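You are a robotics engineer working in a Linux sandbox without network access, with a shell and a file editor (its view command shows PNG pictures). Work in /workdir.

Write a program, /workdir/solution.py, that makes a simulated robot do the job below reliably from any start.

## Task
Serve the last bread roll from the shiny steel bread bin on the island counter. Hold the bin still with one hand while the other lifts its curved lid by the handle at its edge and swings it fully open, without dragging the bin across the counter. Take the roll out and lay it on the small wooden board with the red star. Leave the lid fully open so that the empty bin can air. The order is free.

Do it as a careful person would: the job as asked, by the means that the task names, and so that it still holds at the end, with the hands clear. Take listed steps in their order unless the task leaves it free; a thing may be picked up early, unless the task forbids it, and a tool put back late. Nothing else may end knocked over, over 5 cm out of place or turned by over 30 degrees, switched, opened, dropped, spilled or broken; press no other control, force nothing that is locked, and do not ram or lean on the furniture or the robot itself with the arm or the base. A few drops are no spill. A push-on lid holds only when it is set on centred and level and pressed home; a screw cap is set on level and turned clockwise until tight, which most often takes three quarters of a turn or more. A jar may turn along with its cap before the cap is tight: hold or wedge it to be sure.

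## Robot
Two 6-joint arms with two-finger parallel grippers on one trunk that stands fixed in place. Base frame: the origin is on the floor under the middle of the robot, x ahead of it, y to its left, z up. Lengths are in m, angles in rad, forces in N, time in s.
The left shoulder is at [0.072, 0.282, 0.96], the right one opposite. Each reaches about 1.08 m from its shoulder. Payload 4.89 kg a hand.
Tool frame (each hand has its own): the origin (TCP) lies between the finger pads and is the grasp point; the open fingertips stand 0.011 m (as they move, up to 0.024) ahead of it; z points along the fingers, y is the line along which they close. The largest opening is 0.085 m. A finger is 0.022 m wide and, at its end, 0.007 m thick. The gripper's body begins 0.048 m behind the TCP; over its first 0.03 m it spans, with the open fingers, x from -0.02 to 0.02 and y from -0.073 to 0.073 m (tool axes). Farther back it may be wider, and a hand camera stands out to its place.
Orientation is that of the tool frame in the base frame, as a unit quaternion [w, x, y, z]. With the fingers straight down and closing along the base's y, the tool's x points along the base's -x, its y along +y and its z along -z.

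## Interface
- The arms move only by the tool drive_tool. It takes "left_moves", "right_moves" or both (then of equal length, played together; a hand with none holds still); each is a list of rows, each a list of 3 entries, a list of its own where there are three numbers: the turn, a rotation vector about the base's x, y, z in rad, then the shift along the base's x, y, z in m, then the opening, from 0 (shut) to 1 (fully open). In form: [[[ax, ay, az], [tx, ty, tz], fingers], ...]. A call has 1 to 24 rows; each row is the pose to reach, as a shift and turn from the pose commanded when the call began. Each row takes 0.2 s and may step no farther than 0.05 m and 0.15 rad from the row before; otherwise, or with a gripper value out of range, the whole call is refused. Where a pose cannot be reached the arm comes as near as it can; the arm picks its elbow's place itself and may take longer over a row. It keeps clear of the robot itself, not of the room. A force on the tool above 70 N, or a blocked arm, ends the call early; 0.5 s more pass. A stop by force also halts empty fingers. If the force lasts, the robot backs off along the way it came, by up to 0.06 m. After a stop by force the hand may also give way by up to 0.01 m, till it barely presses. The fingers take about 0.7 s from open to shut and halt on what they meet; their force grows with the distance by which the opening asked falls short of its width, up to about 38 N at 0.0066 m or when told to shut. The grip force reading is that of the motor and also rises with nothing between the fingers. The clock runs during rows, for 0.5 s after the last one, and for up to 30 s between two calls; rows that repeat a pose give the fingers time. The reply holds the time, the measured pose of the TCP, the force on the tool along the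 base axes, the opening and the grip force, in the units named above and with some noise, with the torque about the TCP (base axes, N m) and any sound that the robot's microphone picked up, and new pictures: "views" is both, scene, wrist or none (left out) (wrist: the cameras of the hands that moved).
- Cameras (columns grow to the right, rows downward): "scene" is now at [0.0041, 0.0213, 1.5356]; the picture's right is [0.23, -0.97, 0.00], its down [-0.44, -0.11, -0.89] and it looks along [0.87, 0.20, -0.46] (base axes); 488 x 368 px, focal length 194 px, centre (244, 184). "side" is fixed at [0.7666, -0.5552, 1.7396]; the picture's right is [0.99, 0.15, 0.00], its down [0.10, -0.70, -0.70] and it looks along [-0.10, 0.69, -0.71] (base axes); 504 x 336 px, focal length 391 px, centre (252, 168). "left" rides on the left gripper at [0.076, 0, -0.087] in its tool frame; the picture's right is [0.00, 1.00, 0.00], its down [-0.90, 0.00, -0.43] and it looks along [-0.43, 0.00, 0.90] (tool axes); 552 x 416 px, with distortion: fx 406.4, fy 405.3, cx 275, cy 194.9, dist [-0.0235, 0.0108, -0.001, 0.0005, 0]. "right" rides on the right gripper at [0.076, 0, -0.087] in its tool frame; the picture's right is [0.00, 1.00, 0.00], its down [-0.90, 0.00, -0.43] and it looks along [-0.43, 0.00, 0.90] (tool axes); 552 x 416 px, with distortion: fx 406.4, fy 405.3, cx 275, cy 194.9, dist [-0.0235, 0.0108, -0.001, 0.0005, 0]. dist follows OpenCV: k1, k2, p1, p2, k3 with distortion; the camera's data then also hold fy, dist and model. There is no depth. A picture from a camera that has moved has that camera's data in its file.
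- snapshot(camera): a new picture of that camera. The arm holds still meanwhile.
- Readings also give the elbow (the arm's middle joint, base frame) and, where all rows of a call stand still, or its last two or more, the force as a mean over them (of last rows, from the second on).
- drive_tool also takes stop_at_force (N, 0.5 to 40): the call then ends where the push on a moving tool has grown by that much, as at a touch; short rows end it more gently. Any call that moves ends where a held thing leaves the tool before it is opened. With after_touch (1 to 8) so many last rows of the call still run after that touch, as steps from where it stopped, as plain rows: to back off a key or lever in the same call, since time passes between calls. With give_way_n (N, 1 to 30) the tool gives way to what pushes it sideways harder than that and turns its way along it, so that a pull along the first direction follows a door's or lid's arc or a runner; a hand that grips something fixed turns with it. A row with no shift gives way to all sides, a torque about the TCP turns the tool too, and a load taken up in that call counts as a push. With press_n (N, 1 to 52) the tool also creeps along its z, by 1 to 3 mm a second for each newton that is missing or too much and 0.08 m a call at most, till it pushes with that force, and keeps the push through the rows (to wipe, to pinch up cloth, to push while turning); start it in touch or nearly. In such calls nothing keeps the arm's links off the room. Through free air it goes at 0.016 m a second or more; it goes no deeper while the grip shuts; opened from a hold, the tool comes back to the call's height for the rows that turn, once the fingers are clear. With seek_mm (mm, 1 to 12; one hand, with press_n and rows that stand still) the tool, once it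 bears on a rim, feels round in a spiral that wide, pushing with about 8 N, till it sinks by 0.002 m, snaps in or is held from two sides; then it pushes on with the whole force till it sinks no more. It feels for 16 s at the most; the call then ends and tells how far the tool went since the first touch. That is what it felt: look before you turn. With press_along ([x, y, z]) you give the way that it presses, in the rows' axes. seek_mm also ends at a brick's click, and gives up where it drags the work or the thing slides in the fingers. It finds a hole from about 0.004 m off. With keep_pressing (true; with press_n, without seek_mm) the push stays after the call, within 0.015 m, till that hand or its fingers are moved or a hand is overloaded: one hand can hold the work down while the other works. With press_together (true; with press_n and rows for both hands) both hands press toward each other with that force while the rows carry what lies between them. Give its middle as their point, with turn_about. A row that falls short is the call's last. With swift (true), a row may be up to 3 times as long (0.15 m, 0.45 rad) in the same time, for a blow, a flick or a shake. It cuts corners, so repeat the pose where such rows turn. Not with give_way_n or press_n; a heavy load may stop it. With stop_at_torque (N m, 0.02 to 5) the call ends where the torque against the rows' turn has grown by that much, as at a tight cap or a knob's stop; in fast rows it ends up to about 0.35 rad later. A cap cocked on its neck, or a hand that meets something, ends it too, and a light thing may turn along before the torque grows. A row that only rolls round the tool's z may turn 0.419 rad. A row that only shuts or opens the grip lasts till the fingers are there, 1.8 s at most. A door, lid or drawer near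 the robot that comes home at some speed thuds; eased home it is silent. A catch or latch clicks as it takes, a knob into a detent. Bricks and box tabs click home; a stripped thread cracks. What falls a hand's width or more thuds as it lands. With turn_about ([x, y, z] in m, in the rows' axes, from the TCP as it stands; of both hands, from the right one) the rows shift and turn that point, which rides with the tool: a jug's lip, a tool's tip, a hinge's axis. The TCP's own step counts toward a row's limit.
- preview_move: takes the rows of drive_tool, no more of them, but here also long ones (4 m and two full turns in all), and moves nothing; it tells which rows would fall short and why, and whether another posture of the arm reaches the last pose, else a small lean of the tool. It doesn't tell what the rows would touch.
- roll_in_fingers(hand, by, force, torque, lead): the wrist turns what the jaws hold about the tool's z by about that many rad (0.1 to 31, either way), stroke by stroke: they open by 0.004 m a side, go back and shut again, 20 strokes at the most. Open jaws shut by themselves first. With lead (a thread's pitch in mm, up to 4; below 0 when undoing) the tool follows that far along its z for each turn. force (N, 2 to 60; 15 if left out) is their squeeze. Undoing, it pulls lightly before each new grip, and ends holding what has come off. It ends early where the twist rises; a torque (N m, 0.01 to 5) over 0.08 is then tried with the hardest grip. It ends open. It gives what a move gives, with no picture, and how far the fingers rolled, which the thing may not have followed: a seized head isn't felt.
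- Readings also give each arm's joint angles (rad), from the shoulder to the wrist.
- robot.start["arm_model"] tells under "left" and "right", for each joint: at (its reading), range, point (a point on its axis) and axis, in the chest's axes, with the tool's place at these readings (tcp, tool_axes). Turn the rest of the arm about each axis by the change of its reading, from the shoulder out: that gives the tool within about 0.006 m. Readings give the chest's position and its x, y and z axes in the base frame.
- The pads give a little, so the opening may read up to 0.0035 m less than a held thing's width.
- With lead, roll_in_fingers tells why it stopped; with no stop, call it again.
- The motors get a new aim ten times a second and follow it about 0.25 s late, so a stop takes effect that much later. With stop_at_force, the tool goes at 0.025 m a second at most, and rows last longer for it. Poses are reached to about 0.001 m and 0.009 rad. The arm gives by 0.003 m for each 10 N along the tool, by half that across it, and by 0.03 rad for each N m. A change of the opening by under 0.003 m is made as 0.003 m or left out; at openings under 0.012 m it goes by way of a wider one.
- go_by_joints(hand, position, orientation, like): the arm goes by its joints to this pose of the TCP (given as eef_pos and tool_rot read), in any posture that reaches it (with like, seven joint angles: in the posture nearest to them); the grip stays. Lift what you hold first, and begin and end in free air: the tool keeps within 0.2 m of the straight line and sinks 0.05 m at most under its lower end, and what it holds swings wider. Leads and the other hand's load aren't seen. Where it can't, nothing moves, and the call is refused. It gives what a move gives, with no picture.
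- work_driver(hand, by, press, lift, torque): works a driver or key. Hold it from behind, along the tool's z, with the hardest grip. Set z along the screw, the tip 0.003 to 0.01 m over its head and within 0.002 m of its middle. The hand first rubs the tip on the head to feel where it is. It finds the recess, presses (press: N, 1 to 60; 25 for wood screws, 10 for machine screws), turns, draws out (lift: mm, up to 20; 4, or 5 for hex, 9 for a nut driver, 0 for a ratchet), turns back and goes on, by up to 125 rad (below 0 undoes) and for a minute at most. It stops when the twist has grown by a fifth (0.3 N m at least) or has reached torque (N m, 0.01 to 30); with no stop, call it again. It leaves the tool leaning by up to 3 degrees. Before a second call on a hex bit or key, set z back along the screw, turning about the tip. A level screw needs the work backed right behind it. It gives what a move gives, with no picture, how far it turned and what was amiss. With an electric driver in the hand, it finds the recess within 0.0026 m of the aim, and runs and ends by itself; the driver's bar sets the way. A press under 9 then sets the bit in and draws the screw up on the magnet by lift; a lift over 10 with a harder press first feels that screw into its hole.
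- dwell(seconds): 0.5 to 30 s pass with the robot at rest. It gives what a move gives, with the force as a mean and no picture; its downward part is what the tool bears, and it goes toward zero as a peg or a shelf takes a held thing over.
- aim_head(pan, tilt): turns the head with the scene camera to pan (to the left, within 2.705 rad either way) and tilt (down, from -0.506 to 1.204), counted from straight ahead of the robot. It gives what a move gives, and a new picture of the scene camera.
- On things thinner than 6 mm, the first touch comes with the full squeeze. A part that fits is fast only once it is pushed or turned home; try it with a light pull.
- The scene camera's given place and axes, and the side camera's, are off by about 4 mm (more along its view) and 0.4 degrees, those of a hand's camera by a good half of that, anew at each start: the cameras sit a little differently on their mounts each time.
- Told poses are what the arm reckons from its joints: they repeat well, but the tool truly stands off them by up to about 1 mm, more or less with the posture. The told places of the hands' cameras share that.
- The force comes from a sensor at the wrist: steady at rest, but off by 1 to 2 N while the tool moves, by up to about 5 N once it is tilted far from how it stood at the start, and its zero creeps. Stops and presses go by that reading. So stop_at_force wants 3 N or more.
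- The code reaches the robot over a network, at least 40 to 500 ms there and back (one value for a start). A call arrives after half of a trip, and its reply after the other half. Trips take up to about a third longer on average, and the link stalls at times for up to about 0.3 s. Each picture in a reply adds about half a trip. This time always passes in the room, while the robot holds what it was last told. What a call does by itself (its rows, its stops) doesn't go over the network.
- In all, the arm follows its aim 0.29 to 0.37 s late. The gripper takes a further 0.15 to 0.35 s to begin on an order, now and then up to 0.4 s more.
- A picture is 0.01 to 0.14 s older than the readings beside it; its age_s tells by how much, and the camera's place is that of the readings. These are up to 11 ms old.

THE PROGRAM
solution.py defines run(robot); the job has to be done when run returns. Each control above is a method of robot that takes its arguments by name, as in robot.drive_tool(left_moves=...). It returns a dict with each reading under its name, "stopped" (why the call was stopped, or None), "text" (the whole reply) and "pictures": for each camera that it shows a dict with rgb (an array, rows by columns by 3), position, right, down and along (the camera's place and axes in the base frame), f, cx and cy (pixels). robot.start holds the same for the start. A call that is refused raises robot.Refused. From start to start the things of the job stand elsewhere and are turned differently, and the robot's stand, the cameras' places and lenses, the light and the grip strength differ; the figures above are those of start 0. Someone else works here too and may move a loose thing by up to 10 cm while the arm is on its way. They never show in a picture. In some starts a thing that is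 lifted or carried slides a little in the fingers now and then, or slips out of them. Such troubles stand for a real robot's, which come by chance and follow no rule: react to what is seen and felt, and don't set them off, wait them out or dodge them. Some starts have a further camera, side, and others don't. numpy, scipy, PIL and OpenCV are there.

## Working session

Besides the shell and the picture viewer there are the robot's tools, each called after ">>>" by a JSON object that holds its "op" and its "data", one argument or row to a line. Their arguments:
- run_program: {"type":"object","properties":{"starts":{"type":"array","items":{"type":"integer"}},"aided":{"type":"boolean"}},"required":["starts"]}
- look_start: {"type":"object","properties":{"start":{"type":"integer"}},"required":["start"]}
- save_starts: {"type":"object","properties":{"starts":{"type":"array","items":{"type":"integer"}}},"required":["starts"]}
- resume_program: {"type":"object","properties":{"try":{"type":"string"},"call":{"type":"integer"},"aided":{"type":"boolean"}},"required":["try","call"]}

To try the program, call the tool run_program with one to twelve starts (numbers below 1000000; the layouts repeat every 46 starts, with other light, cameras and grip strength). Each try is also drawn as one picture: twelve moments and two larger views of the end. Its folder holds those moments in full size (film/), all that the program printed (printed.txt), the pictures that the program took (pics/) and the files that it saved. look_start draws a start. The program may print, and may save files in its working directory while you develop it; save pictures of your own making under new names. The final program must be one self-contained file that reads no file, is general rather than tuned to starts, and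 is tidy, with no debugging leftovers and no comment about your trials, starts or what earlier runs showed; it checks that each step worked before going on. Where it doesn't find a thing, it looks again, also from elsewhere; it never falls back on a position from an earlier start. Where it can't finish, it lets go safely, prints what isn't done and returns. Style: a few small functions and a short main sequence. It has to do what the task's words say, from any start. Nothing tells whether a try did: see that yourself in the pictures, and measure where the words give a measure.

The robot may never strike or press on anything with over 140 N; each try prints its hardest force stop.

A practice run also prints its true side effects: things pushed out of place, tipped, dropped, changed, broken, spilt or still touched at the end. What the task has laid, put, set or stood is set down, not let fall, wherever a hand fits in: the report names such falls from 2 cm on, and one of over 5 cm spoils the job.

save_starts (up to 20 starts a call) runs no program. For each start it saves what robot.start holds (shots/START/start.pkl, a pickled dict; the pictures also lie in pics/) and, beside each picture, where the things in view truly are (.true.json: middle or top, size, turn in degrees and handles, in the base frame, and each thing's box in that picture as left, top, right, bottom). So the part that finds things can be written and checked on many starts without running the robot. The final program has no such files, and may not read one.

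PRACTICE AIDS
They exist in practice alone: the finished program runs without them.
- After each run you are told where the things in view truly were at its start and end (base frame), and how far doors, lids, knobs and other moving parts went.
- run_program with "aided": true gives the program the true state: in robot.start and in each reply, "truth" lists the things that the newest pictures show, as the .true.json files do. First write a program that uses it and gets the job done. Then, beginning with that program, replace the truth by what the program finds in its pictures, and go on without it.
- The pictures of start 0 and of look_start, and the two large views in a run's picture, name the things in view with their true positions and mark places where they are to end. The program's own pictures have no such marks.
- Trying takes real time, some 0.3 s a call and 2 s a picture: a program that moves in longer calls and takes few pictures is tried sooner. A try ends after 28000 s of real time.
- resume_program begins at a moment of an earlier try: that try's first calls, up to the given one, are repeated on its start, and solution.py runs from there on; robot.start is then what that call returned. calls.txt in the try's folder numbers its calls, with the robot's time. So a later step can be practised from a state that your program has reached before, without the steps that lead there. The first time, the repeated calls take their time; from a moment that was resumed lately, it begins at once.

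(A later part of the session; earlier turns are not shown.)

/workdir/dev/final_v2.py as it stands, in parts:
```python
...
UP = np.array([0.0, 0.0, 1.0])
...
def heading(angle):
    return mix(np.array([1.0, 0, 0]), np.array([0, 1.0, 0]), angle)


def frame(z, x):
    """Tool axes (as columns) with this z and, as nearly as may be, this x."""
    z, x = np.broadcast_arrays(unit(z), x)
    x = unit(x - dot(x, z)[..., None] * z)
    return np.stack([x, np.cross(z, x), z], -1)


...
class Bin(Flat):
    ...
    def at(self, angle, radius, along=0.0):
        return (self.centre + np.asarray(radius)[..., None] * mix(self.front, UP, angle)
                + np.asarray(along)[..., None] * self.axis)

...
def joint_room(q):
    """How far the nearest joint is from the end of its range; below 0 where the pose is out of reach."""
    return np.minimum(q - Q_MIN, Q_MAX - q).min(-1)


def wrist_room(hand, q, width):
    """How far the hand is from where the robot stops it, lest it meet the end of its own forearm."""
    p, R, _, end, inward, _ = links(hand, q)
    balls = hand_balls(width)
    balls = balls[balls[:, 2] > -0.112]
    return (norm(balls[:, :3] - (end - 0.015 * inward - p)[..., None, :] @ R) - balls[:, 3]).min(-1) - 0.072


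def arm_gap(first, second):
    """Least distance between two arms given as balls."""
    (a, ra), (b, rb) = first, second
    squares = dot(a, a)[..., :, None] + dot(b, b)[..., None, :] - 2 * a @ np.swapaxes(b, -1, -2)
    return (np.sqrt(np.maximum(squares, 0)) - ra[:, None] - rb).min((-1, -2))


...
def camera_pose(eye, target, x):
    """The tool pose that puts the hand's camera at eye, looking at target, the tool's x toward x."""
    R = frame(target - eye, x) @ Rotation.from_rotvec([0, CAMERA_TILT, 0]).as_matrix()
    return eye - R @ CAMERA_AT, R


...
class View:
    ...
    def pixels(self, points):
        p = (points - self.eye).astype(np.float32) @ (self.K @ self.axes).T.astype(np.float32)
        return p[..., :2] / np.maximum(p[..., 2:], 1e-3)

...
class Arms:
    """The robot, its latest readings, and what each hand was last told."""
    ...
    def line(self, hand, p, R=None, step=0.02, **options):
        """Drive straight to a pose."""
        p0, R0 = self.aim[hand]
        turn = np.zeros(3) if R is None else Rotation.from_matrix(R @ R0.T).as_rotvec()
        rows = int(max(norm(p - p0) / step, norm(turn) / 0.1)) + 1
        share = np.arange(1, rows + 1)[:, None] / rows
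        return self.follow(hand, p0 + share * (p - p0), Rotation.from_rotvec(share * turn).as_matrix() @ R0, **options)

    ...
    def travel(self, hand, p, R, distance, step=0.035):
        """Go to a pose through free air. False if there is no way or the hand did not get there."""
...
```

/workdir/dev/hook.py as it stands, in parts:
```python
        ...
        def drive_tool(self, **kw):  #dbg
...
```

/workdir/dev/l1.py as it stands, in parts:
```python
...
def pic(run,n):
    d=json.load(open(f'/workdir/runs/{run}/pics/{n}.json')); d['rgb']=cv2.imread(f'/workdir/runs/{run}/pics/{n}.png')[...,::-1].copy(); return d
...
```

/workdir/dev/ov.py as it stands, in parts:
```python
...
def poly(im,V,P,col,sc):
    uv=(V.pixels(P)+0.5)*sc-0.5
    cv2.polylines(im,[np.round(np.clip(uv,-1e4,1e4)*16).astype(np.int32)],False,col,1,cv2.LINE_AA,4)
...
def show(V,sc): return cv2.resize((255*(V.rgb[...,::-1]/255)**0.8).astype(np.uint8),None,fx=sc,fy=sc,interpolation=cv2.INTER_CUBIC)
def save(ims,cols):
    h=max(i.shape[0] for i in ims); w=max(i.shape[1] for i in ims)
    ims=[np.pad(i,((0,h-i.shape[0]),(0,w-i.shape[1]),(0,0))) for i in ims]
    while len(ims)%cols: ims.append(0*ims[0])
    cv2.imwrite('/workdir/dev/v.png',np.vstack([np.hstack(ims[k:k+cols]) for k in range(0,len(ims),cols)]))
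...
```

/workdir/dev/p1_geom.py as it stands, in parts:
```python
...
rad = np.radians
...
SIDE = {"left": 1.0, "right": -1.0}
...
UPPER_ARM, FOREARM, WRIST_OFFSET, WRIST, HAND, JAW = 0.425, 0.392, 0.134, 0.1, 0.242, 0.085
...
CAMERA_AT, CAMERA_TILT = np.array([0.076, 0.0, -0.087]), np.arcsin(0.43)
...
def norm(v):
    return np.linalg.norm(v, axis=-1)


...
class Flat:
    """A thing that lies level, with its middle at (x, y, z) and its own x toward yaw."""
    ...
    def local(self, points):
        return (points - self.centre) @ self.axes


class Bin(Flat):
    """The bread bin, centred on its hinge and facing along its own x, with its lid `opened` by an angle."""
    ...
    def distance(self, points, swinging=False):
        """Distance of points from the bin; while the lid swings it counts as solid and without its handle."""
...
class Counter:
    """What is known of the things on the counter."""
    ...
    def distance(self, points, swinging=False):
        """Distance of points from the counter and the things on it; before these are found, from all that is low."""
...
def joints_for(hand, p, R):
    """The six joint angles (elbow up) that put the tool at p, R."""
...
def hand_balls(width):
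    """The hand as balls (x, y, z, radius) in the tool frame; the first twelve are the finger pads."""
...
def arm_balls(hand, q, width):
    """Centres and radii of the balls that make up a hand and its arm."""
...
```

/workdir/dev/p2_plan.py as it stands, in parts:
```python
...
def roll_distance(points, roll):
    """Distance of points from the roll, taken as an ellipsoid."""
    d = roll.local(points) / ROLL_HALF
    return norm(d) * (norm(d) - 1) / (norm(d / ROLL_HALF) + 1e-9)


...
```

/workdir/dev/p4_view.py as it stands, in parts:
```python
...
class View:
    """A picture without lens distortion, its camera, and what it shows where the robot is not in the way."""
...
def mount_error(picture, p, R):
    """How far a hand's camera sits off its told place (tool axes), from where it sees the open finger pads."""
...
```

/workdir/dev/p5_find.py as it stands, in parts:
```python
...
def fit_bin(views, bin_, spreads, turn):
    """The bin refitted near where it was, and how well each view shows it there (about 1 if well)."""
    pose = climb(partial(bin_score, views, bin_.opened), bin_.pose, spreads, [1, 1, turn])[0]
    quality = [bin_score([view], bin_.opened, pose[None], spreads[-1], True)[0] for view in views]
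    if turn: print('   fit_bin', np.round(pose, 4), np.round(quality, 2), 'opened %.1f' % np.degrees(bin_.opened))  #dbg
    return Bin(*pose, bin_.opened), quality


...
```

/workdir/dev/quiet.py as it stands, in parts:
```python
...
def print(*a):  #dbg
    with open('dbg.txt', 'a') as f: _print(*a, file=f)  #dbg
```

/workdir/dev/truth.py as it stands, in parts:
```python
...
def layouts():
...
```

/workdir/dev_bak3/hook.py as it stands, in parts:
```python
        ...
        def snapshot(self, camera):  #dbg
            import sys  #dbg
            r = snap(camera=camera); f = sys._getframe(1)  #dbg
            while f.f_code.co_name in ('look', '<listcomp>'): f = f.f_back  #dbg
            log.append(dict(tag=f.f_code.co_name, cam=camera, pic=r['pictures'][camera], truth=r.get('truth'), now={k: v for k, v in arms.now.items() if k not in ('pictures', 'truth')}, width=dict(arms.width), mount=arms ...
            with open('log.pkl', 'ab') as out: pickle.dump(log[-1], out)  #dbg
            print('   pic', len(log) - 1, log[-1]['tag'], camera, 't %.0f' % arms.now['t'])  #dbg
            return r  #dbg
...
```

```bash
cd /workdir/runs; for s in 5312 5358 5404; do echo "== $s"; sed -n '/^CARRY/,$p' 049_start$s/dbg.txt | grep -E "route|travel|LAY|CARRY|holds|set down|board" | cut -c1-150 | head -24; done; echo; echo "carry costs in recent runs"; for d in 04[3-7]_start*; do s=${d##*start}; echo "$((s%46)) $(grep -m1 '^CARRY' $d/dbg.txt) $(grep -m1 -B3 '^CARRY' $d/dbg.txt | grep "carry $(grep -m1 '^CARRY' $d/dbg.txt | cut -d' ' -f2)" | tail -1 | cut -c9-40) holds $(grep -m1 '   holds' $d/dbg.txt | cut -c10-16) routes>1: $(grep -A1 '   route' $d/dbg.txt | awk '/route/{if(p)n++;p=1;next}{p=0}END{print n+0}')"; done | sort -n
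```

```text
== 5312
CARRY left 2.15
   route left lack 0.000 gaps 0.128 0.072 min 0.072 bend 0.00
   travel left [ 0.0005 -0.0004  0.0003] rows 5
   holds 0.0549 [1.2, 1.2, 1.2]
LAY [ 0.799 -0.153  0.99 ] 1.26
   route left lack 0.000 gaps 0.072 -0.007 min -0.007 bend 2.16
   route left lack 0.000 gaps 0.072 -0.007 min -0.007 bend 2.00
   route left lack 0.000 gaps 0.072 -0.007 min -0.007 bend 1.75
   route left lack 0.000 gaps 0.072 -0.007 min -0.007 bend 1.55
   route left lack 0.000 gaps 0.072 -0.007 min -0.007 bend 2.23
   holds 0.0549 [0.6, 1.2, 0.9]
   route left lack 0.000 gaps 0.072 0.072 min 0.072 bend 0.00
   travel left [-0.0002 -0.0005  0.001 ] rows 1
   set down True [-0.0003  0.0003 -0.0014]
   route left lack 0.000 gaps -0.001 0.121 min -0.001 bend 2.31
   travel left [ 0.0005 -0.0007  0.0005] rows 27
   board [ 0.834  -0.149   3.3674] 2.62 [0.54, 1.18, 0.57, 0.34]
   route left lack 0.000 gaps 0.120 0.128 min 0.120 bend 0.00
   travel left [-0.0006 -0.0001  0.0004] rows 6
CARRY left 2.03
   route left lack 0.000 gaps 0.128 0.053 min 0.053 bend 0.00
   travel left [-0.0003 -0.0006 -0.    ] rows 4
   holds 0.0536 [1.7, 0.8, 1.2]
LAY [ 0.797 -0.154  0.99 ] 1.24
== 5358
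CARRY left 2.19
   route left lack 0.000 gaps 0.128 0.066 min 0.066 bend 0.00
   travel left [-0.0009 -0.0006 -0.    ] rows 5
   holds 0.0549 [1.1, 1.3, 1.5]
LAY [ 0.798 -0.149  0.99 ] 1.17
   route left lack 0.000 gaps 0.066 -0.002 min -0.002 bend 2.46
   travel left [ 0.0001  0.0001 -0.0001] rows 42
   holds 0.0549 [1.1, 1.2, 0.8]
   board [ 0.834  -0.143   3.4034] 3.51 [0.94, 0.91, 0.72, 0.94]
   set down True [-0.0004 -0.0003 -0.001 ]
   route left lack 0.000 gaps -0.002 0.121 min -0.002 bend 2.11
   travel left [-0.0009 -0.0001 -0.0001] rows 23
   board [ 0.833  -0.142   3.3914] 3.06 [0.41, 0.95, 0.85, 0.86]
   route right lack 0.000 gaps 0.117 0.111 min 0.111 bend 0.00
   travel right [-0.0004 -0.0003  0.0005] rows 5
   route right lack 0.000 gaps 0.111 0.117 min 0.111 bend 0.00
   travel right [ 0.0011 -0.0011 -0.0013] rows 5
   board [ 0.833  -0.142   3.3914] 3.09 [0.44, 0.94, 0.85, 0.86]
Done: the roll lies on the board and the lid is fully open.
== 5404
CARRY left 2.14
   route left lack 0.000 gaps 0.128 0.056 min 0.056 bend 0.00
   travel left [-0.0003 -0.0006  0.001 ] rows 5
   holds 0.0549 [1.0, 1.4, 1.5]
LAY [ 0.798 -0.148  0.99 ] 1.15
   route left lack 0.000 gaps 0.058 -0.002 min -0.002 bend 2.16
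   travel left [-0.      0.0001 -0.0014] rows 49
   holds 0.0549 [0.8, 1.1, 0.6]
   board [ 0.833  -0.142   3.4394] 3.01 [0.78, 0.94, 0.73, 0.55]
   set down True [-0.0003 -0.0005  0.    ]
   route left lack 0.000 gaps -0.002 0.121 min -0.002 bend 1.78
   travel left [-0.0006 -0.0004  0.0002] rows 20
   board [ 0.832  -0.143   3.4154] 2.91 [0.4, 0.97, 0.85, 0.69]
   route right lack 0.000 gaps 0.117 0.111 min 0.111 bend 0.00
   travel right [ 0.0003 -0.0001  0.0002] rows 5
   route right lack 0.000 gaps 0.111 0.117 min 0.111 bend 0.00
   travel right [-0.0002  0.0002  0.    ] rows 5
   board [ 0.832  -0.144   3.4034] 2.90 [0.41, 0.97, 0.85, 0.67]
Done: the roll lies on the board and the lid is fully open.

carry costs in recent runs
0 CARRY left 0.72  left [0.72 0.01 0.  ] z [ 0.44  holds 0.0521  routes>1: 0
1 CARRY left 1.02  left [0.94 0.08 0.  ] z [-0.16  holds 0.0561  routes>1: 0
2 CARRY left 1.09  left [0.63 0.07 0.38] z [ 0.35  holds 0.0489  routes>1: 0
3 CARRY left 0.65  left [0.64 0.01 0.  ] z [ 0.48  holds 0.0513  routes>1: 0
4 CARRY left 0.80  left [0.8  0.01 0.  ] z [ 0.55  holds 0.054 [ routes>1: 0
5 CARRY right 0.72  right [0.72 0.01 0.  ] z [-0.13 holds 0.0528  routes>1: 0
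6 CARRY left 0.73  left [0.65 0.08 0.  ] z [ 0.34  holds 0.0455  routes>1: 0
7 CARRY left 0.77  left [0.69 0.08 0.  ] z [ 0.32  holds 0.0483  routes>1: 0
8 CARRY left 0.69  left [0.62 0.08 0.  ] z [ 0.51  holds 0.0483  routes>1: 0
8 CARRY left 0.74  left [0.65 0.08 0.  ] z [ 0.51  holds 0.0487  routes>1: 0
9 CARRY left 0.99  left [0.73 0.1  0.16] z [ 0.51  holds 0.0524  routes>1: 0
10 CARRY right 1.16  right [1.16 0.   0.  ] z [-0.   holds 0.0566  routes>1: 0
11 CARRY left 0.64  left [0.57 0.07 0.  ] z [ 0.26  holds 0.0485  routes>1: 0
12 CARRY left 0.76  left [0.72 0.01 0.03] z [ 0.48  holds 0.0525  routes>1: 0
12 CARRY left 0.80  left [0.8  0.01 0.  ] z [ 0.46  holds 0.0536  routes>1: 0
13 CARRY right 0.95  right [0.9  0.03 0.02] z [-0.29 holds 0.054 [ routes>1: 0
14 CARRY left 1.64  left [0.72 0.05 0.87] z [ 0.57  holds 0.0508  routes>1: 0
15 CARRY left 0.65  left [0.64 0.01 0.  ] z [ 0.56  holds 0.0517  routes>1: 0
16 CARRY left 0.83  left [0.8  0.01 0.03] z [ 0.43  holds 0.0536  routes>1: 0
17 CARRY left 2.80  left [0.72 0.08 2.  ] z [ 0.55  holds 0.0528  routes>1: 0
18 CARRY left 1.22  left [0.81 0.   0.41] z [ 0.65  holds 0.0532  routes>1: 0
18 CARRY left 1.37  left [0.82 0.   0.55] z [ 0.65  holds 0.0544  routes>1: 0
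19 CARRY left 1.20  left [1.  0.  0.2] z [ 0.64 -0. holds 0.0576  routes>1: 0
20 CARRY left 0.75  left [0.72 0.01 0.02] z [ 0.53  holds 0.0528  routes>1: 0
21 CARRY left 0.71  left [0.63 0.08 0.  ] z [-0.    holds 0.0472  routes>1: 0
22 CARRY left 2.11  left [0.95 0.01 1.15] z [ 0.47  holds 0.0556  routes>1: 0
23 CARRY left 0.80  left [0.8  0.01 0.  ] z [ 0.43  holds 0.0516  routes>1: 0
24 CARRY left 0.80  left [0.8  0.01 0.  ] z [ 0.55  holds 0.0535  routes>1: 0
25 CARRY left 2.88  left [0.87 0.01 2.  ] z [ 0.52  holds 0.0544  routes>1: 0
25 CARRY left 2.88  left [0.87 0.01 2.  ] z [ 0.53  holds 0.0528  routes>1: 0
26 CARRY left 2.72  left [0.72 0.01 2.  ] z [ 0.45  holds 0.0525  routes>1: 0
26 CARRY left 2.80  left [0.8  0.01 2.  ] z [ 0.45  holds 0.0536  routes>1: 0
27 CARRY left 0.84  left [0.8  0.01 0.04] z [ 0.45  holds 0.0536  routes>1: 0
27 CARRY left 0.84  left [0.8  0.01 0.04] z [ 0.45  holds 0.0539  routes>1: 0
28 CARRY right 0.86  right [0.85 0.01 0.  ] z [ 0.05 holds 0.0536  routes>1: 0
29 CARRY left 2.72  left [0.72 0.01 2.  ] z [ 0.56  holds 0.0527  routes>1: 0
30 CARRY left 0.72  left [0.72 0.01 0.  ] z [ 0.19  holds 0.0528  routes>1: 0
30 CARRY right 0.63  right [0.61 0.01 0.02] z [ 0.28 holds 0.0516  routes>1: 0
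31 CARRY left 0.78  left [0.64 0.04 0.1 ] z [ 0.52  holds 0.0513  routes>1: 0
31 CARRY left 0.83  left [0.72 0.01 0.1 ] z [ 0.51  holds 0.0512  routes>1: 0
32 CARRY left 0.82  left [0.72 0.01 0.1 ] z [ 0.49  holds 0.0524  routes>1: 0
33 CARRY left 0.80  left [0.8  0.01 0.  ] z [ 0.47  holds 0.0536  routes>1: 0
34 CARRY left 0.63  left [0.54 0.08 0.01] z [ 0.5   holds 0.0468  routes>1: 0
35 CARRY right 0.62  right [0.54 0.08 0.  ] z [ 0.25 holds 0.048 [ routes>1: 0
36 CARRY left 0.72  left [0.72 0.01 0.  ] z [ 0.5   holds 0.0525  routes>1: 0
37 CARRY left 0.68  left [0.6  0.08 0.  ] z [ 0.32  holds 0.0486  routes>1: 0
38 CARRY left 2.65  left [0.64 0.01 2.  ] z [ 0.57  holds 0.0516  routes>1: 0
38 CARRY left 2.67  left [0.64 0.03 2.  ] z [ 0.56  holds 0.0497  routes>1: 0
39 CARRY left 0.75  left [0.64 0.01 0.1 ] z [ 0.43  holds 0.0515  routes>1: 0
39 CARRY left 0.76  left [0.66 0.08 0.02] z [ 0.35  holds 0.0488  routes>1: 0
39 CARRY left 0.82  left [0.72 0.01 0.1 ] z [ 0.43  holds 0.0529  routes>1: 0
40 CARRY left 0.74  left [0.66 0.08 0.  ] z [ 0.23  holds 0.0475  routes>1: 0
41 CARRY left 0.98  left [0.8  0.01 0.18] z [ 0.53  holds 0.0537  routes>1: 0
42   holds  routes>1: 0
42 CARRY left 2.72  left [0.72 0.01 2.  ] z [ 0.5   holds 0.0528  routes>1: 0
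42 CARRY left 2.74  left [0.72 0.03 2.  ] z [ 0.51  holds 0.0529  routes>1: 0
42 CARRY left 2.88  left [0.87 0.01 2.  ] z [ 0.5   holds 0.0543  routes>1: 0
43 CARRY left 2.80  left [0.8  0.01 2.  ] z [ 0.56  holds 0.0537  routes>1: 0
44 CARRY left 0.72  left [0.72 0.01 0.  ] z [ 0.42  holds 0.0524  routes>1: 0
45 CARRY left 0.85  left [0.61 0.07 0.16] z [ 0.59  holds 0.0471  routes>1: 0
```

```bash
cd /workdir/dev && cat truth.py | head -30; cat > /tmp/k2.py <<'E'
import sys; sys.path.insert(0,'/workdir/dev')
from l1 import *
import p2_plan
from truth import layouts
np.set_printoptions(precision=4,suppress=True)
run='048_start5312'
def tool_of(p):
    R=np.array([p['right'],p['down'],p['along']]).T@np.linalg.inv(np.array([[0,1,0],[-0.9028,0,-0.43],[-0.43,0,0.9028]]).T)
    return np.array(p['position'])-R@CAMERA_AT,R
M={}
for h in SIDE:
    p=pic(run,'000_'+h); M[h]=mount_error(p,*tool_of(p))
def view(n,h):
    p=pic(run,n+'_'+h); P,R=tool_of(p); return View(p,R@M[h],[arm_balls(h,joints_for(h,P,R),JAW)])
true=Bin(*layouts()[22]['bin'],rad(82)); print('true',true.pose)
for a,b in (('048','049'),('066','067'),('083','084'),('115','116')):
    print(a,fit_bin([view(a,'left'),view(b,'right')],true,(0.003,0.002),6)[0].pose)
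c=Counter(); c.bin=true
P,R=tool_of(pic(run,'059_left')); print(P,R)
roll=Flat(0.8184,0.2222,1.0872,0.981)
for back in (0.003,0.008):
  p0=roll.centre-back*R[:,2]; print('leg',P-p0,norm(P-p0))
  for s in (0,0.25,0.5,1):
    p=p0+s*(P-p0); ce,r=arm_balls('left',joints_for('left',p,R),JAW); g=c.distance(ce)-r; k=np.argsort(g)[:4]
    f=hand_balls(JAW)[:32]; gr=roll_distance(p+f[:,:3]@R.T,roll)-f[:,3]
    print(back,s,'gaps',g[k],k,'non-pad',g[12:].min().round(4),12+g[12:].argmin(),true.local(ce[12+g[12:].argmin()]),'roll graze %.4f'%gr.min())
E
python3 /tmp/k2.py
```

```text
import pickle, json, glob, os, numpy as np
def layouts():
    out={}
    for i in sorted(int(d) for d in os.listdir('/workdir/shots')):
        th={}
        for f in glob.glob(f'/workdir/shots/{i}/pics/*.true.json'):
            for t in json.load(open(f))['things']: th[t['name']]=t
        b=th['bread bin']; l=th['bread bin lid']; o=th['breakfast board']
        ax=l['axis']
        facing=np.arctan2(ax[1],ax[0])+np.pi/2
        h=np.array(l['handles'][0])-l['pivot']; f2=np.arctan2(h[1],h[0])%(2*np.pi)
        out[i]=dict(bin=(b['centre'][0],b['centre'][1],np.radians(b['yaw']-90)%(2*np.pi)),f2=f2,board=(o['centre'][0],o['centre'][1],np.radians(o['yaw']+90)),things=th)
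    return out
true [0.816  0.149  2.7402]
048 [0.813  0.1477 2.7342]
066 [0.814  0.148  2.7342]
083 [0.814  0.1477 2.7342]
115 [0.8207 0.146  2.7322]
[0.7901 0.2267 1.0175] [[-0.924   0.1487  0.3527]
 [ 0.1395  0.9889 -0.0514]
 [-0.3564  0.0016 -0.9343]]
leg [-0.0272  0.0044  0.0337] 0.04355367443628796
0.003 0 gaps [0.005  0.0108 0.0109 0.0126] [36  1  0 22] non-pad 0.005 36 [ 0.0671 -0.0576  0.1112] roll graze 0.0001
0.003 0.25 gaps [0.0108 0.0142 0.0174 0.0175] [36 22 26 20] non-pad 0.0108 36 [ 0.0738 -0.056   0.1197] roll graze 0.0007
0.003 0.5 gaps [0.0159 0.0179 0.0191 0.0191] [22 36 26 20] non-pad 0.0159 22 [ 0.0649 -0.1271  0.0607] roll graze 0.0051
0.003 1 gaps [0.0192 0.0224 0.0226 0.0254] [22 20 26 24] non-pad 0.0192 22 [ 0.0783 -0.1238  0.0776] roll graze 0.0185
leg [-0.0255  0.0041  0.029 ] 0.038842403533777076
0.008 0 gaps [0.006  0.013  0.0155 0.0156] [36 22  1  0] non-pad 0.006 36 [ 0.0688 -0.0572  0.1159] roll graze 0.0001
0.008 0.25 gaps [0.0121 0.0146 0.0178 0.0178] [36 22 26 20] non-pad 0.0121 36 [ 0.0751 -0.0557  0.1232] roll graze 0.0017
0.008 0.5 gaps [0.0161 0.0191 0.0193 0.0193] [22 36 26 20] non-pad 0.0161 22 [ 0.0658 -0.1269  0.0631] roll graze 0.0064
0.008 1 gaps [0.0192 0.0224 0.0226 0.0254] [22 20 26 24] non-pad 0.0192 22 [ 0.0783 -0.1238  0.0776] roll graze 0.0185
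```

```bash
cd /workdir && cat > solution.py <<'E'
import numpy as np
def run(robot):
    p = np.array(robot.start["left_eef_pos"]); print("at", p, robot.start["left_contact_force"])
    goal = np.array([0.8184, 0.2222, 0.981]) - 0.005 * np.array([0.3527, -0.0514, -0.9343])
    step = (goal - p) / 14
    for k in range(14):
        r = robot.drive_tool(left_moves=[[[0, 0, 0], step.tolist(), 1.0]] * 3)
        print(k, np.round(np.array(r["left_eef_pos"]) - goal, 4), r["left_contact_force"], r["left_moment"], r["stopped"])
        if np.linalg.norm(np.array(r["left_contact_force"]) - robot.start["left_contact_force"]) > 7:
            break
    for c in ("left", "side", "right"):
        robot.snapshot(camera=c)
E
```

```text
(no output)
```

>>> {"op": "resume_program", "data": {
  "try": "048_start5312",
  "call": 47
}}

```text
start 5312: the program ran to its end; ended at 128 s after 17 calls; force stops 0; side effects: bread bin lid is still touched; picture: runs/050_start5312/film.png
truly, at the start (base frame, m): bread bin middle [0.816, 0.149, 1.029], turned -113.0 degrees; bread bin lid middle [0.747, 0.178, 1.06], turned to -0.0 degrees (shut 0.0, open 82.0); breakfast board middle [0.836, -0.146, 0.956], turned 104.0 degrees; apple middle [0.743, -0.38, 0.988], turned 90.0 degrees
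truly, at the end (base frame, m): bread bin middle [0.817, 0.149, 1.029], turned -113.0 degrees; bread bin lid middle [0.88, 0.122, 1.065], turned to 82.0 degrees (shut 0.0, open 82.0); bread roll middle [0.825, 0.223, 0.981]; breakfast board middle [0.836, -0.146, 0.956], turned 104.0 degrees; tin cupboard top drawer middle [0.707, 0.075, 0.811], slid to 0.0 (shut 0.0, open 0.225); dispenser lid middle [1.2, 0.285, 0.865], turned 80.0 degrees; vacuum jug lid middle [1.21, 0.1, 0.832], turned 25.0 degrees
truly, parts that move: bread bin lid turns from 0 (shut) to 82 (open) degrees: -0 at the start, -0 to 82 on the way, 82 at the end; tin cupboard top drawer slides from 0 (shut) to 225 (open) mm: 0 at the start, 0 to 0 on the way, 0 at the end
at [0.7898 0.2269 1.0181] [-0.6, -0.8, 0.4]
0 [-0.0249  0.0036  0.0305] [-1.0, -0.9, 0.6] [0.14, -0.07, 0.02] None
1 [-0.0228  0.0038  0.0276] [-0.8, -0.8, 0.7] [0.14, -0.03, 0.04] None
2 [-0.0208  0.0036  0.0258] [-0.7, -1.3, 0.9] [0.18, -0.02, 0.05] None
3 [-0.0187  0.0027  0.0238] [-1.0, -0.8, 0.7] [0.13, -0.09, 0.04] None
4 [-0.0167  0.0027  0.0212] [-0.9, -0.8, 0.7] [0.11, -0.07, 0.04] None
5 [-0.015   0.0025  0.0186] [-0.7, -1.0, 0.2] [0.16, -0.03, 0.02] None
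6 [-0.0129  0.0026  0.0167] [-0.7, -0.6, 0.6] [0.11, 0.0, 0.02] None
7 [-0.0111  0.0017  0.0136] [-0.5, -0.7, 0.4] [0.1, 0.01, 0.02] None
8 [-0.009   0.0017  0.0117] [-0.6, -0.5, 0.5] [0.09, -0.02, 0.03] None
9 [-0.0069  0.0015  0.0092] [-0.2, -0.5, 0.1] [0.06, 0.02, 0.01] None
10 [-0.0061  0.0005  0.0075] [-0.7, -1.0, 0.0] [0.15, -0.05, 0.04] None
11 [-0.0043  0.0007  0.0048] [-1.2, -0.2, 0.1] [0.03, -0.08, -0.03] None
12 [-0.0026  0.0009  0.003 ] [-3.4, -0.2, 0.9] [0.02, -0.34, -0.01] None
13 [-0.0004  0.0008  0.0008] [-3.6, 0.0, 0.7] [0.03, -0.38, 0.03] None
```

```bash
cd /workdir/dev && cp final_v2.py ../solution.py; ls ../runs/050_start5312/pics/*.png ../runs/050_start5312/film | tr '\n' ' '; cat > /tmp/k3.py <<'E'
import sys,glob,os; sys.path.insert(0,'/workdir/dev')
from l1 import *
np.set_printoptions(precision=4,suppress=True)
run='050_start5312'
def tool_of(p):
    R=np.array([p['right'],p['down'],p['along']]).T@np.linalg.inv(np.array([[0,1,0],[-0.9028,0,-0.43],[-0.43,0,0.9028]]).T)
    return np.array(p['position'])-R@CAMERA_AT,R
last=lambda c:os.path.basename(sorted(glob.glob(f'/workdir/runs/{run}/pics/*_{c}.png'))[-1])[:-4]
P,R=tool_of(pic(run,last('left'))); b=Bin(0.817,0.149,2.7402,rad(82)); ims=[]
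for c in ('side','right'):
    v=View(pic(run,last(c))); sc=7
    for overlay in (0,1):
        im=show(v,sc)
        if overlay:
            ce,r=arm_balls('left',joints_for('left',P,R),JAW)
            for k in range(32,41):
                uv=(v.pixels(ce[k])+0.5)*sc; cv2.circle(im,tuple(uv.astype(int)),int(sc*r[k]*v.K[0,0]/((ce[k]-v.eye)@v.axes[2])),(0,255,0),1)
            poly(im,v,b.at(b.opened,0.122,np.linspace(-0.15,0.15,9)),(0,0,255),sc)
        cc=(v.pixels(P-0.12*R[:,2])*sc).astype(int); ims.append(np.pad(im,((500,500),(500,500),(0,0)))[cc[1]+500-380:cc[1]+500+380,cc[0]+500-420:cc[0]+500+420])
save(ims,2)
E
python3 /tmp/k3.py
```

```text
../runs/050_start5312/pics/062_left.png ../runs/050_start5312/pics/079_left.png ../runs/050_start5312/pics/080_side.png ../runs/050_start5312/pics/081_right.png  ../runs/050_start5312/film: 00_0s.png 01_21s.png 02_29s.png 03_39s.png 04_46s.png 05_60s.png 06_66s.png 07_82s.png 08_90s.png 09_109s.png 10_116s.png 11_128s.png 
```

View /workdir/dev/v.png

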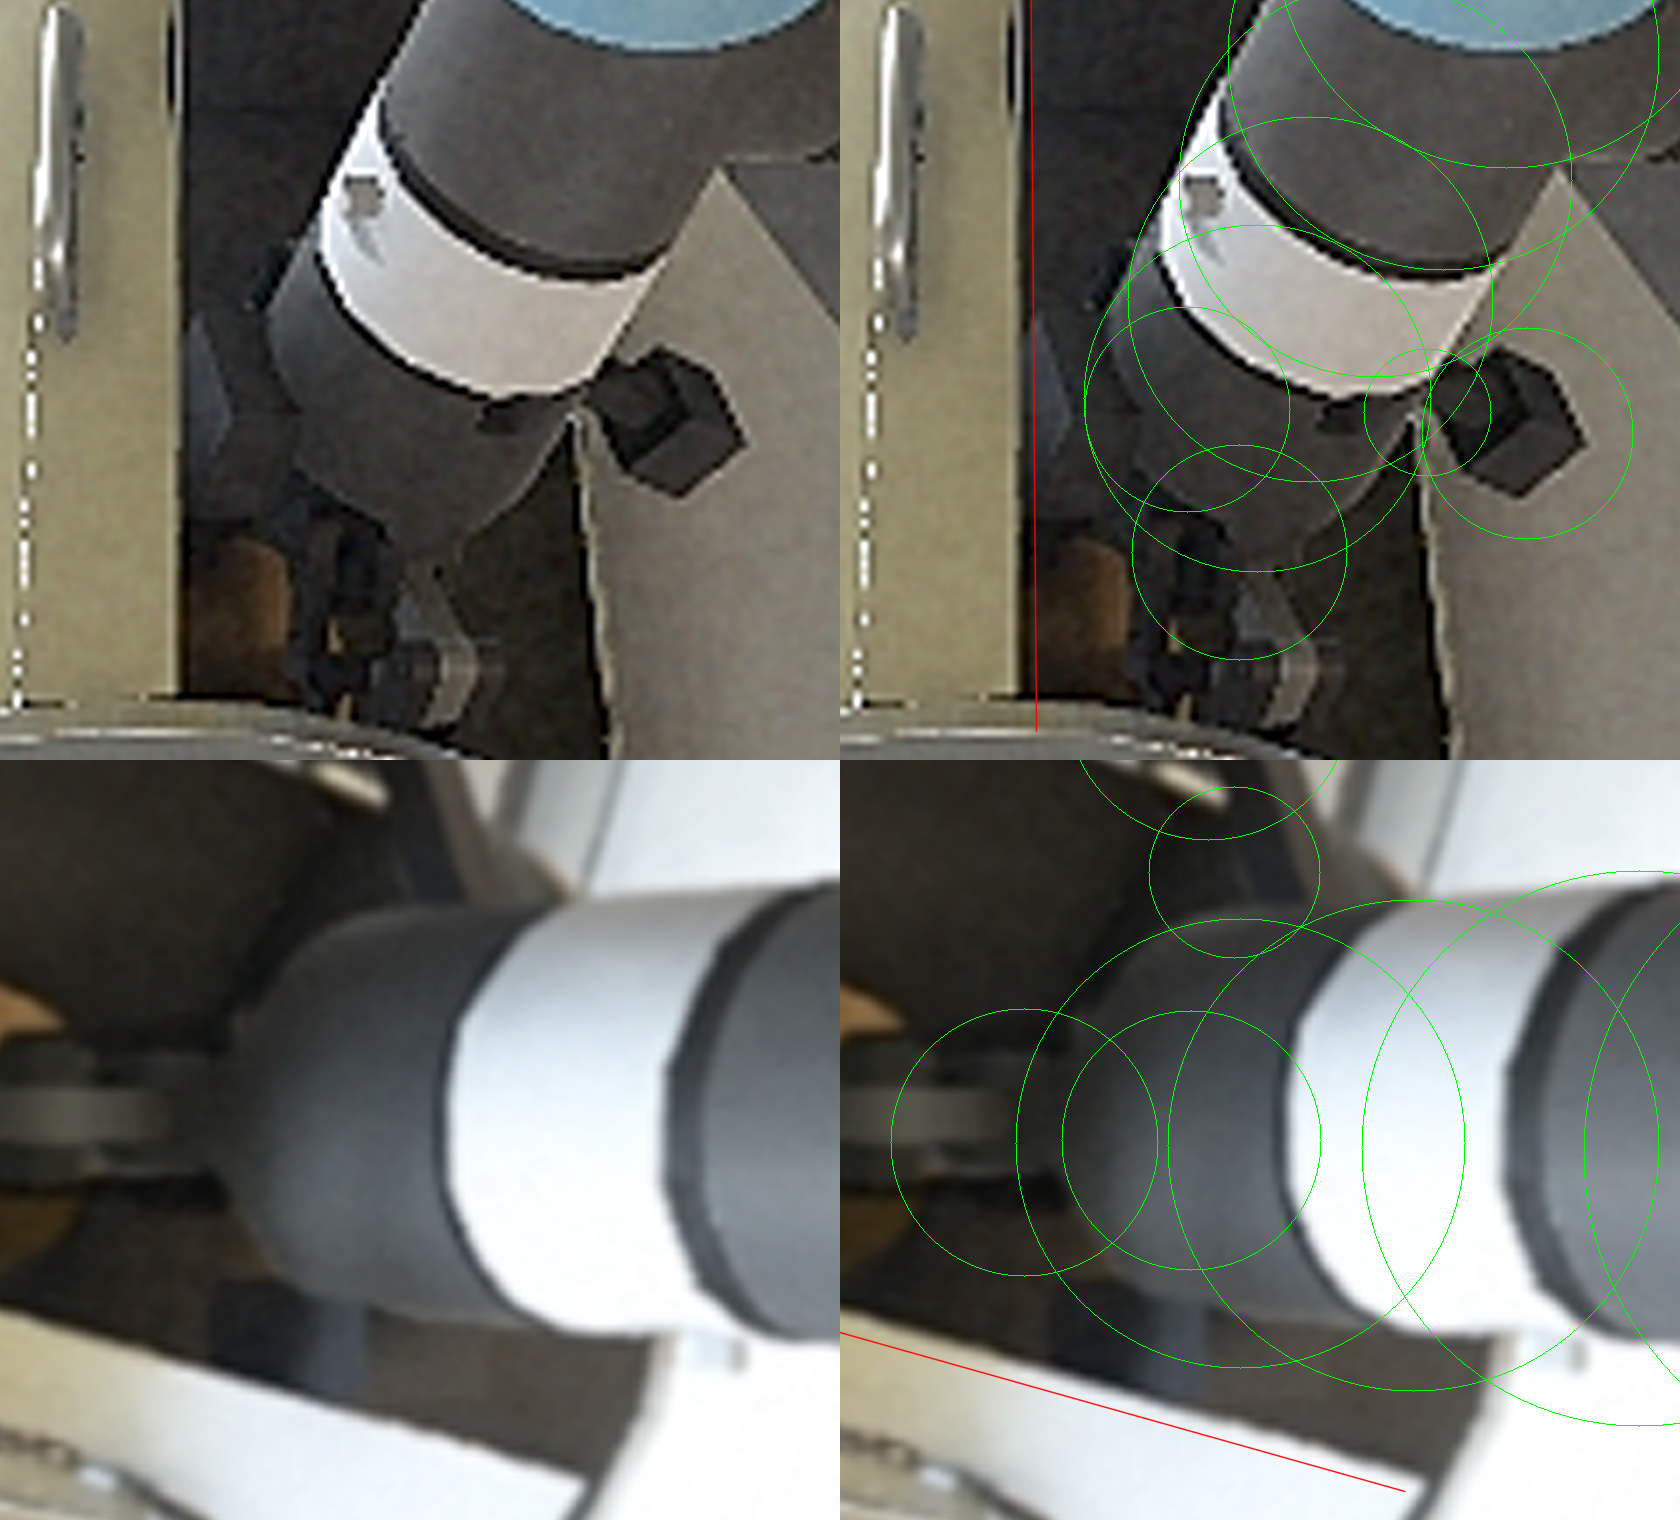

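```bash
cd /workdir/dev && cp final_v2.py ../solution.py && cat >> ../solution.py <<'E'


def run(robot):
    arms, counter = Arms(robot), Counter()
    for name, spin in (("a", 0), ("b", -90), ("c", -45)):
        R = frame(-UP, heading(rad(180 + spin)))
        p = np.array([0.55, 0.22, 1.25])
        print(arms.travel("left", p, R, counter.distance))
        print(arms.travel("right", *camera_pose(np.array([0.56, -0.03, 1.42]), p + 0.115 * UP, UP), counter.distance))
        for hand in SIDE:
            robot.snapshot(camera=hand)
    print(arms.mount)
E
python3 - <<'E'
import sys; sys.path.insert(0,'/workdir/dev')
from p6_job import *
c=Counter(); p=np.array([0.55,0.22,1.25])
for x in (UP,-UP,[1,0,0],[-1,0,0]):
  for eye in ([0.56,-0.03,1.42],[0.56,-0.03,1.37]):
    P,R=camera_pose(np.array(eye),p+0.115*UP,np.array(x,float)); q=joints_for('right',P,R)
    print(x,eye,joint_room(q).round(2),wrist_room('right',q,JAW).round(3),[arm_gap(arm_balls('right',q,JAW),arm_balls('left',joints_for('left',p,frame(-UP,heading(rad(180+s)))),JAW)).round(3) for s in (0,-90,90)])
print([joint_room(joints_for('left',p,frame(-UP,heading(rad(180+s))))).round(2) for s in (0,-90,90)])
E
```

```text
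[0. 0. 1.] [0.56, -0.03, 1.42] -0.0 0.214 [np.float64(0.075), np.float64(0.101), np.float64(0.041)]
[0. 0. 1.] [0.56, -0.03, 1.37] -0.09 0.205 [np.float64(0.064), np.float64(0.096), np.float64(0.036)]
[-0. -0. -1.] [0.56, -0.03, 1.42] 0.41 0.163 [np.float64(0.085), np.float64(0.085), np.float64(0.062)]
[-0. -0. -1.] [0.56, -0.03, 1.37] 0.22 0.177 [np.float64(0.084), np.float64(0.09), np.float64(0.046)]
[1, 0, 0] [0.56, -0.03, 1.42] 0.49 0.177 [np.float64(0.071), np.float64(0.078), np.float64(0.036)]
[1, 0, 0] [0.56, -0.03, 1.37] 0.45 0.17 [np.float64(0.058), np.float64(0.087), np.float64(0.033)]
[-1, 0, 0] [0.56, -0.03, 1.42] -0.48 0.186 [np.float64(0.07), np.float64(0.08), np.float64(0.038)]
[-1, 0, 0] [0.56, -0.03, 1.37] -0.97 0.204 [np.float64(0.057), np.float64(0.088), np.float64(0.035)]
[np.float64(0.89), np.float64(0.89), np.float64(0.89)]
```

```bash
cd /workdir && sed -i 's/camera_pose(np.array(\[0.56, -0.03, 1.42\]), p + 0.115 \* UP, UP)/camera_pose(np.array([0.585, -0.03, 1.385]), p + 0.115 * UP, np.array([1.0, 0, 0]))/' solution.py && tail -12 solution.py
```

```text
def run(robot):
    arms, counter = Arms(robot), Counter()
    for name, spin in (("a", 0), ("b", -90), ("c", -45)):
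        R = frame(-UP, heading(rad(180 + spin)))
        p = np.array([0.55, 0.22, 1.25])
        print(arms.travel("left", p, R, counter.distance))
        print(arms.travel("right", *camera_pose(np.array([0.585, -0.03, 1.385]), p + 0.115 * UP, np.array([1.0, 0, 0])), counter.distance))
        for hand in SIDE:
            robot.snapshot(camera=hand)
    print(arms.mount)
```

>>> {"op": "run_program", "data": {
  "starts": [0]
}}

```text
start 0: the program ran to its end; ended at 20 s after 13 calls; force stops 0; side effects: none; picture: runs/051_start0/film.png
truly, at the start (base frame, m): bread bin middle [0.91, 0.2, 1.029], turned -90.0 degrees; bread bin lid middle [0.835, 0.2, 1.06], turned to -0.0 degrees (shut 0.0, open 82.0); breakfast board middle [0.894, -0.078, 0.956], turned 99.0 degrees
truly, at the end (base frame, m): bread bin middle [0.91, 0.2, 1.029], turned -90.0 degrees; bread bin lid middle [0.835, 0.2, 1.06], turned to -0.0 degrees (shut 0.0, open 82.0); breakfast board middle [0.894, -0.078, 0.956], turned 99.0 degrees
truly, parts that move: bread bin lid turns from 0 (shut) to 82 (open) degrees: -0 at the start, -0 to -0 on the way, -0 at the end
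True
True
True
True
True
True
{'left': array([ 0.        , -0.00083333,  0.        ]), 'right': array([-0.001     ,  0.00016667, -0.00083333])}
```

```bash
cd /workdir/dev && cp final_v2.py ../solution.py; cat > /tmp/k4.py <<'E'
import sys,glob,os; sys.path.insert(0,'/workdir/dev')
from l1 import *
run='051_start0'
def tool_of(p):
    R=np.array([p['right'],p['down'],p['along']]).T@np.linalg.inv(np.array([[0,1,0],[-0.9028,0,-0.43],[-0.43,0,0.9028]]).T)
    return np.array(p['position'])-R@CAMERA_AT,R
names=lambda c:[os.path.basename(f)[:-4] for f in sorted(glob.glob(f'/workdir/runs/{run}/pics/*_{c}.png'))][1:]
ims=[]
for k,(l,r) in enumerate(zip(names('left'),names('right'))):
    if k==2: break
    P,R=tool_of(pic(run,l)); pr=pic(run,r); v=View(pr,tool_of(pr)[1]@np.array([-0.001,0.00017,-0.00083]))
    # resample onto a plane of the tool frame, 0.25 mm a pixel
    u,z=np.meshgrid(np.arange(-0.1,0.1,0.00025),np.arange(-0.24,0.02,0.00025))
    pts=np.stack([u,0*u,z],-1) if k==0 else np.stack([0*u-0.05,u,z],-1)
    im=cv2.remap((255*(v.rgb[...,::-1]/255)**0.6).astype(np.uint8),v.pixels(P+pts@R.T),None,cv2.INTER_CUBIC)
    for t in np.arange(-0.1,0.1,0.01):
        x=int((t+0.1)/0.00025); cv2.line(im,(x,0),(x,12),(0,0,255)); cv2.putText(im,'%d'%round(t*1000),(x-12,26),0,0.38,(0,0,255))
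        for s in np.arange(-0.24,0.02,0.01): cv2.circle(im,(x,int((s+0.24)/0.00025)),1,(0,255,255),-1)
    for s in np.arange(-0.23,0.02,0.01): cv2.putText(im,'%d'%round(s*1000),(2,int((s+0.24)/0.00025)+4),0,0.38,(0,0,255))
    for b in hand_balls(JAW): cv2.circle(im,(int((b[k]+0.1)/0.00025),int((b[2]+0.24)/0.00025)),int(b[3]/0.00025),(0,255,0),1)
    ims.append(im)
save(ims,2)
E
python3 /tmp/k4.py
```

```text
(no output)
```

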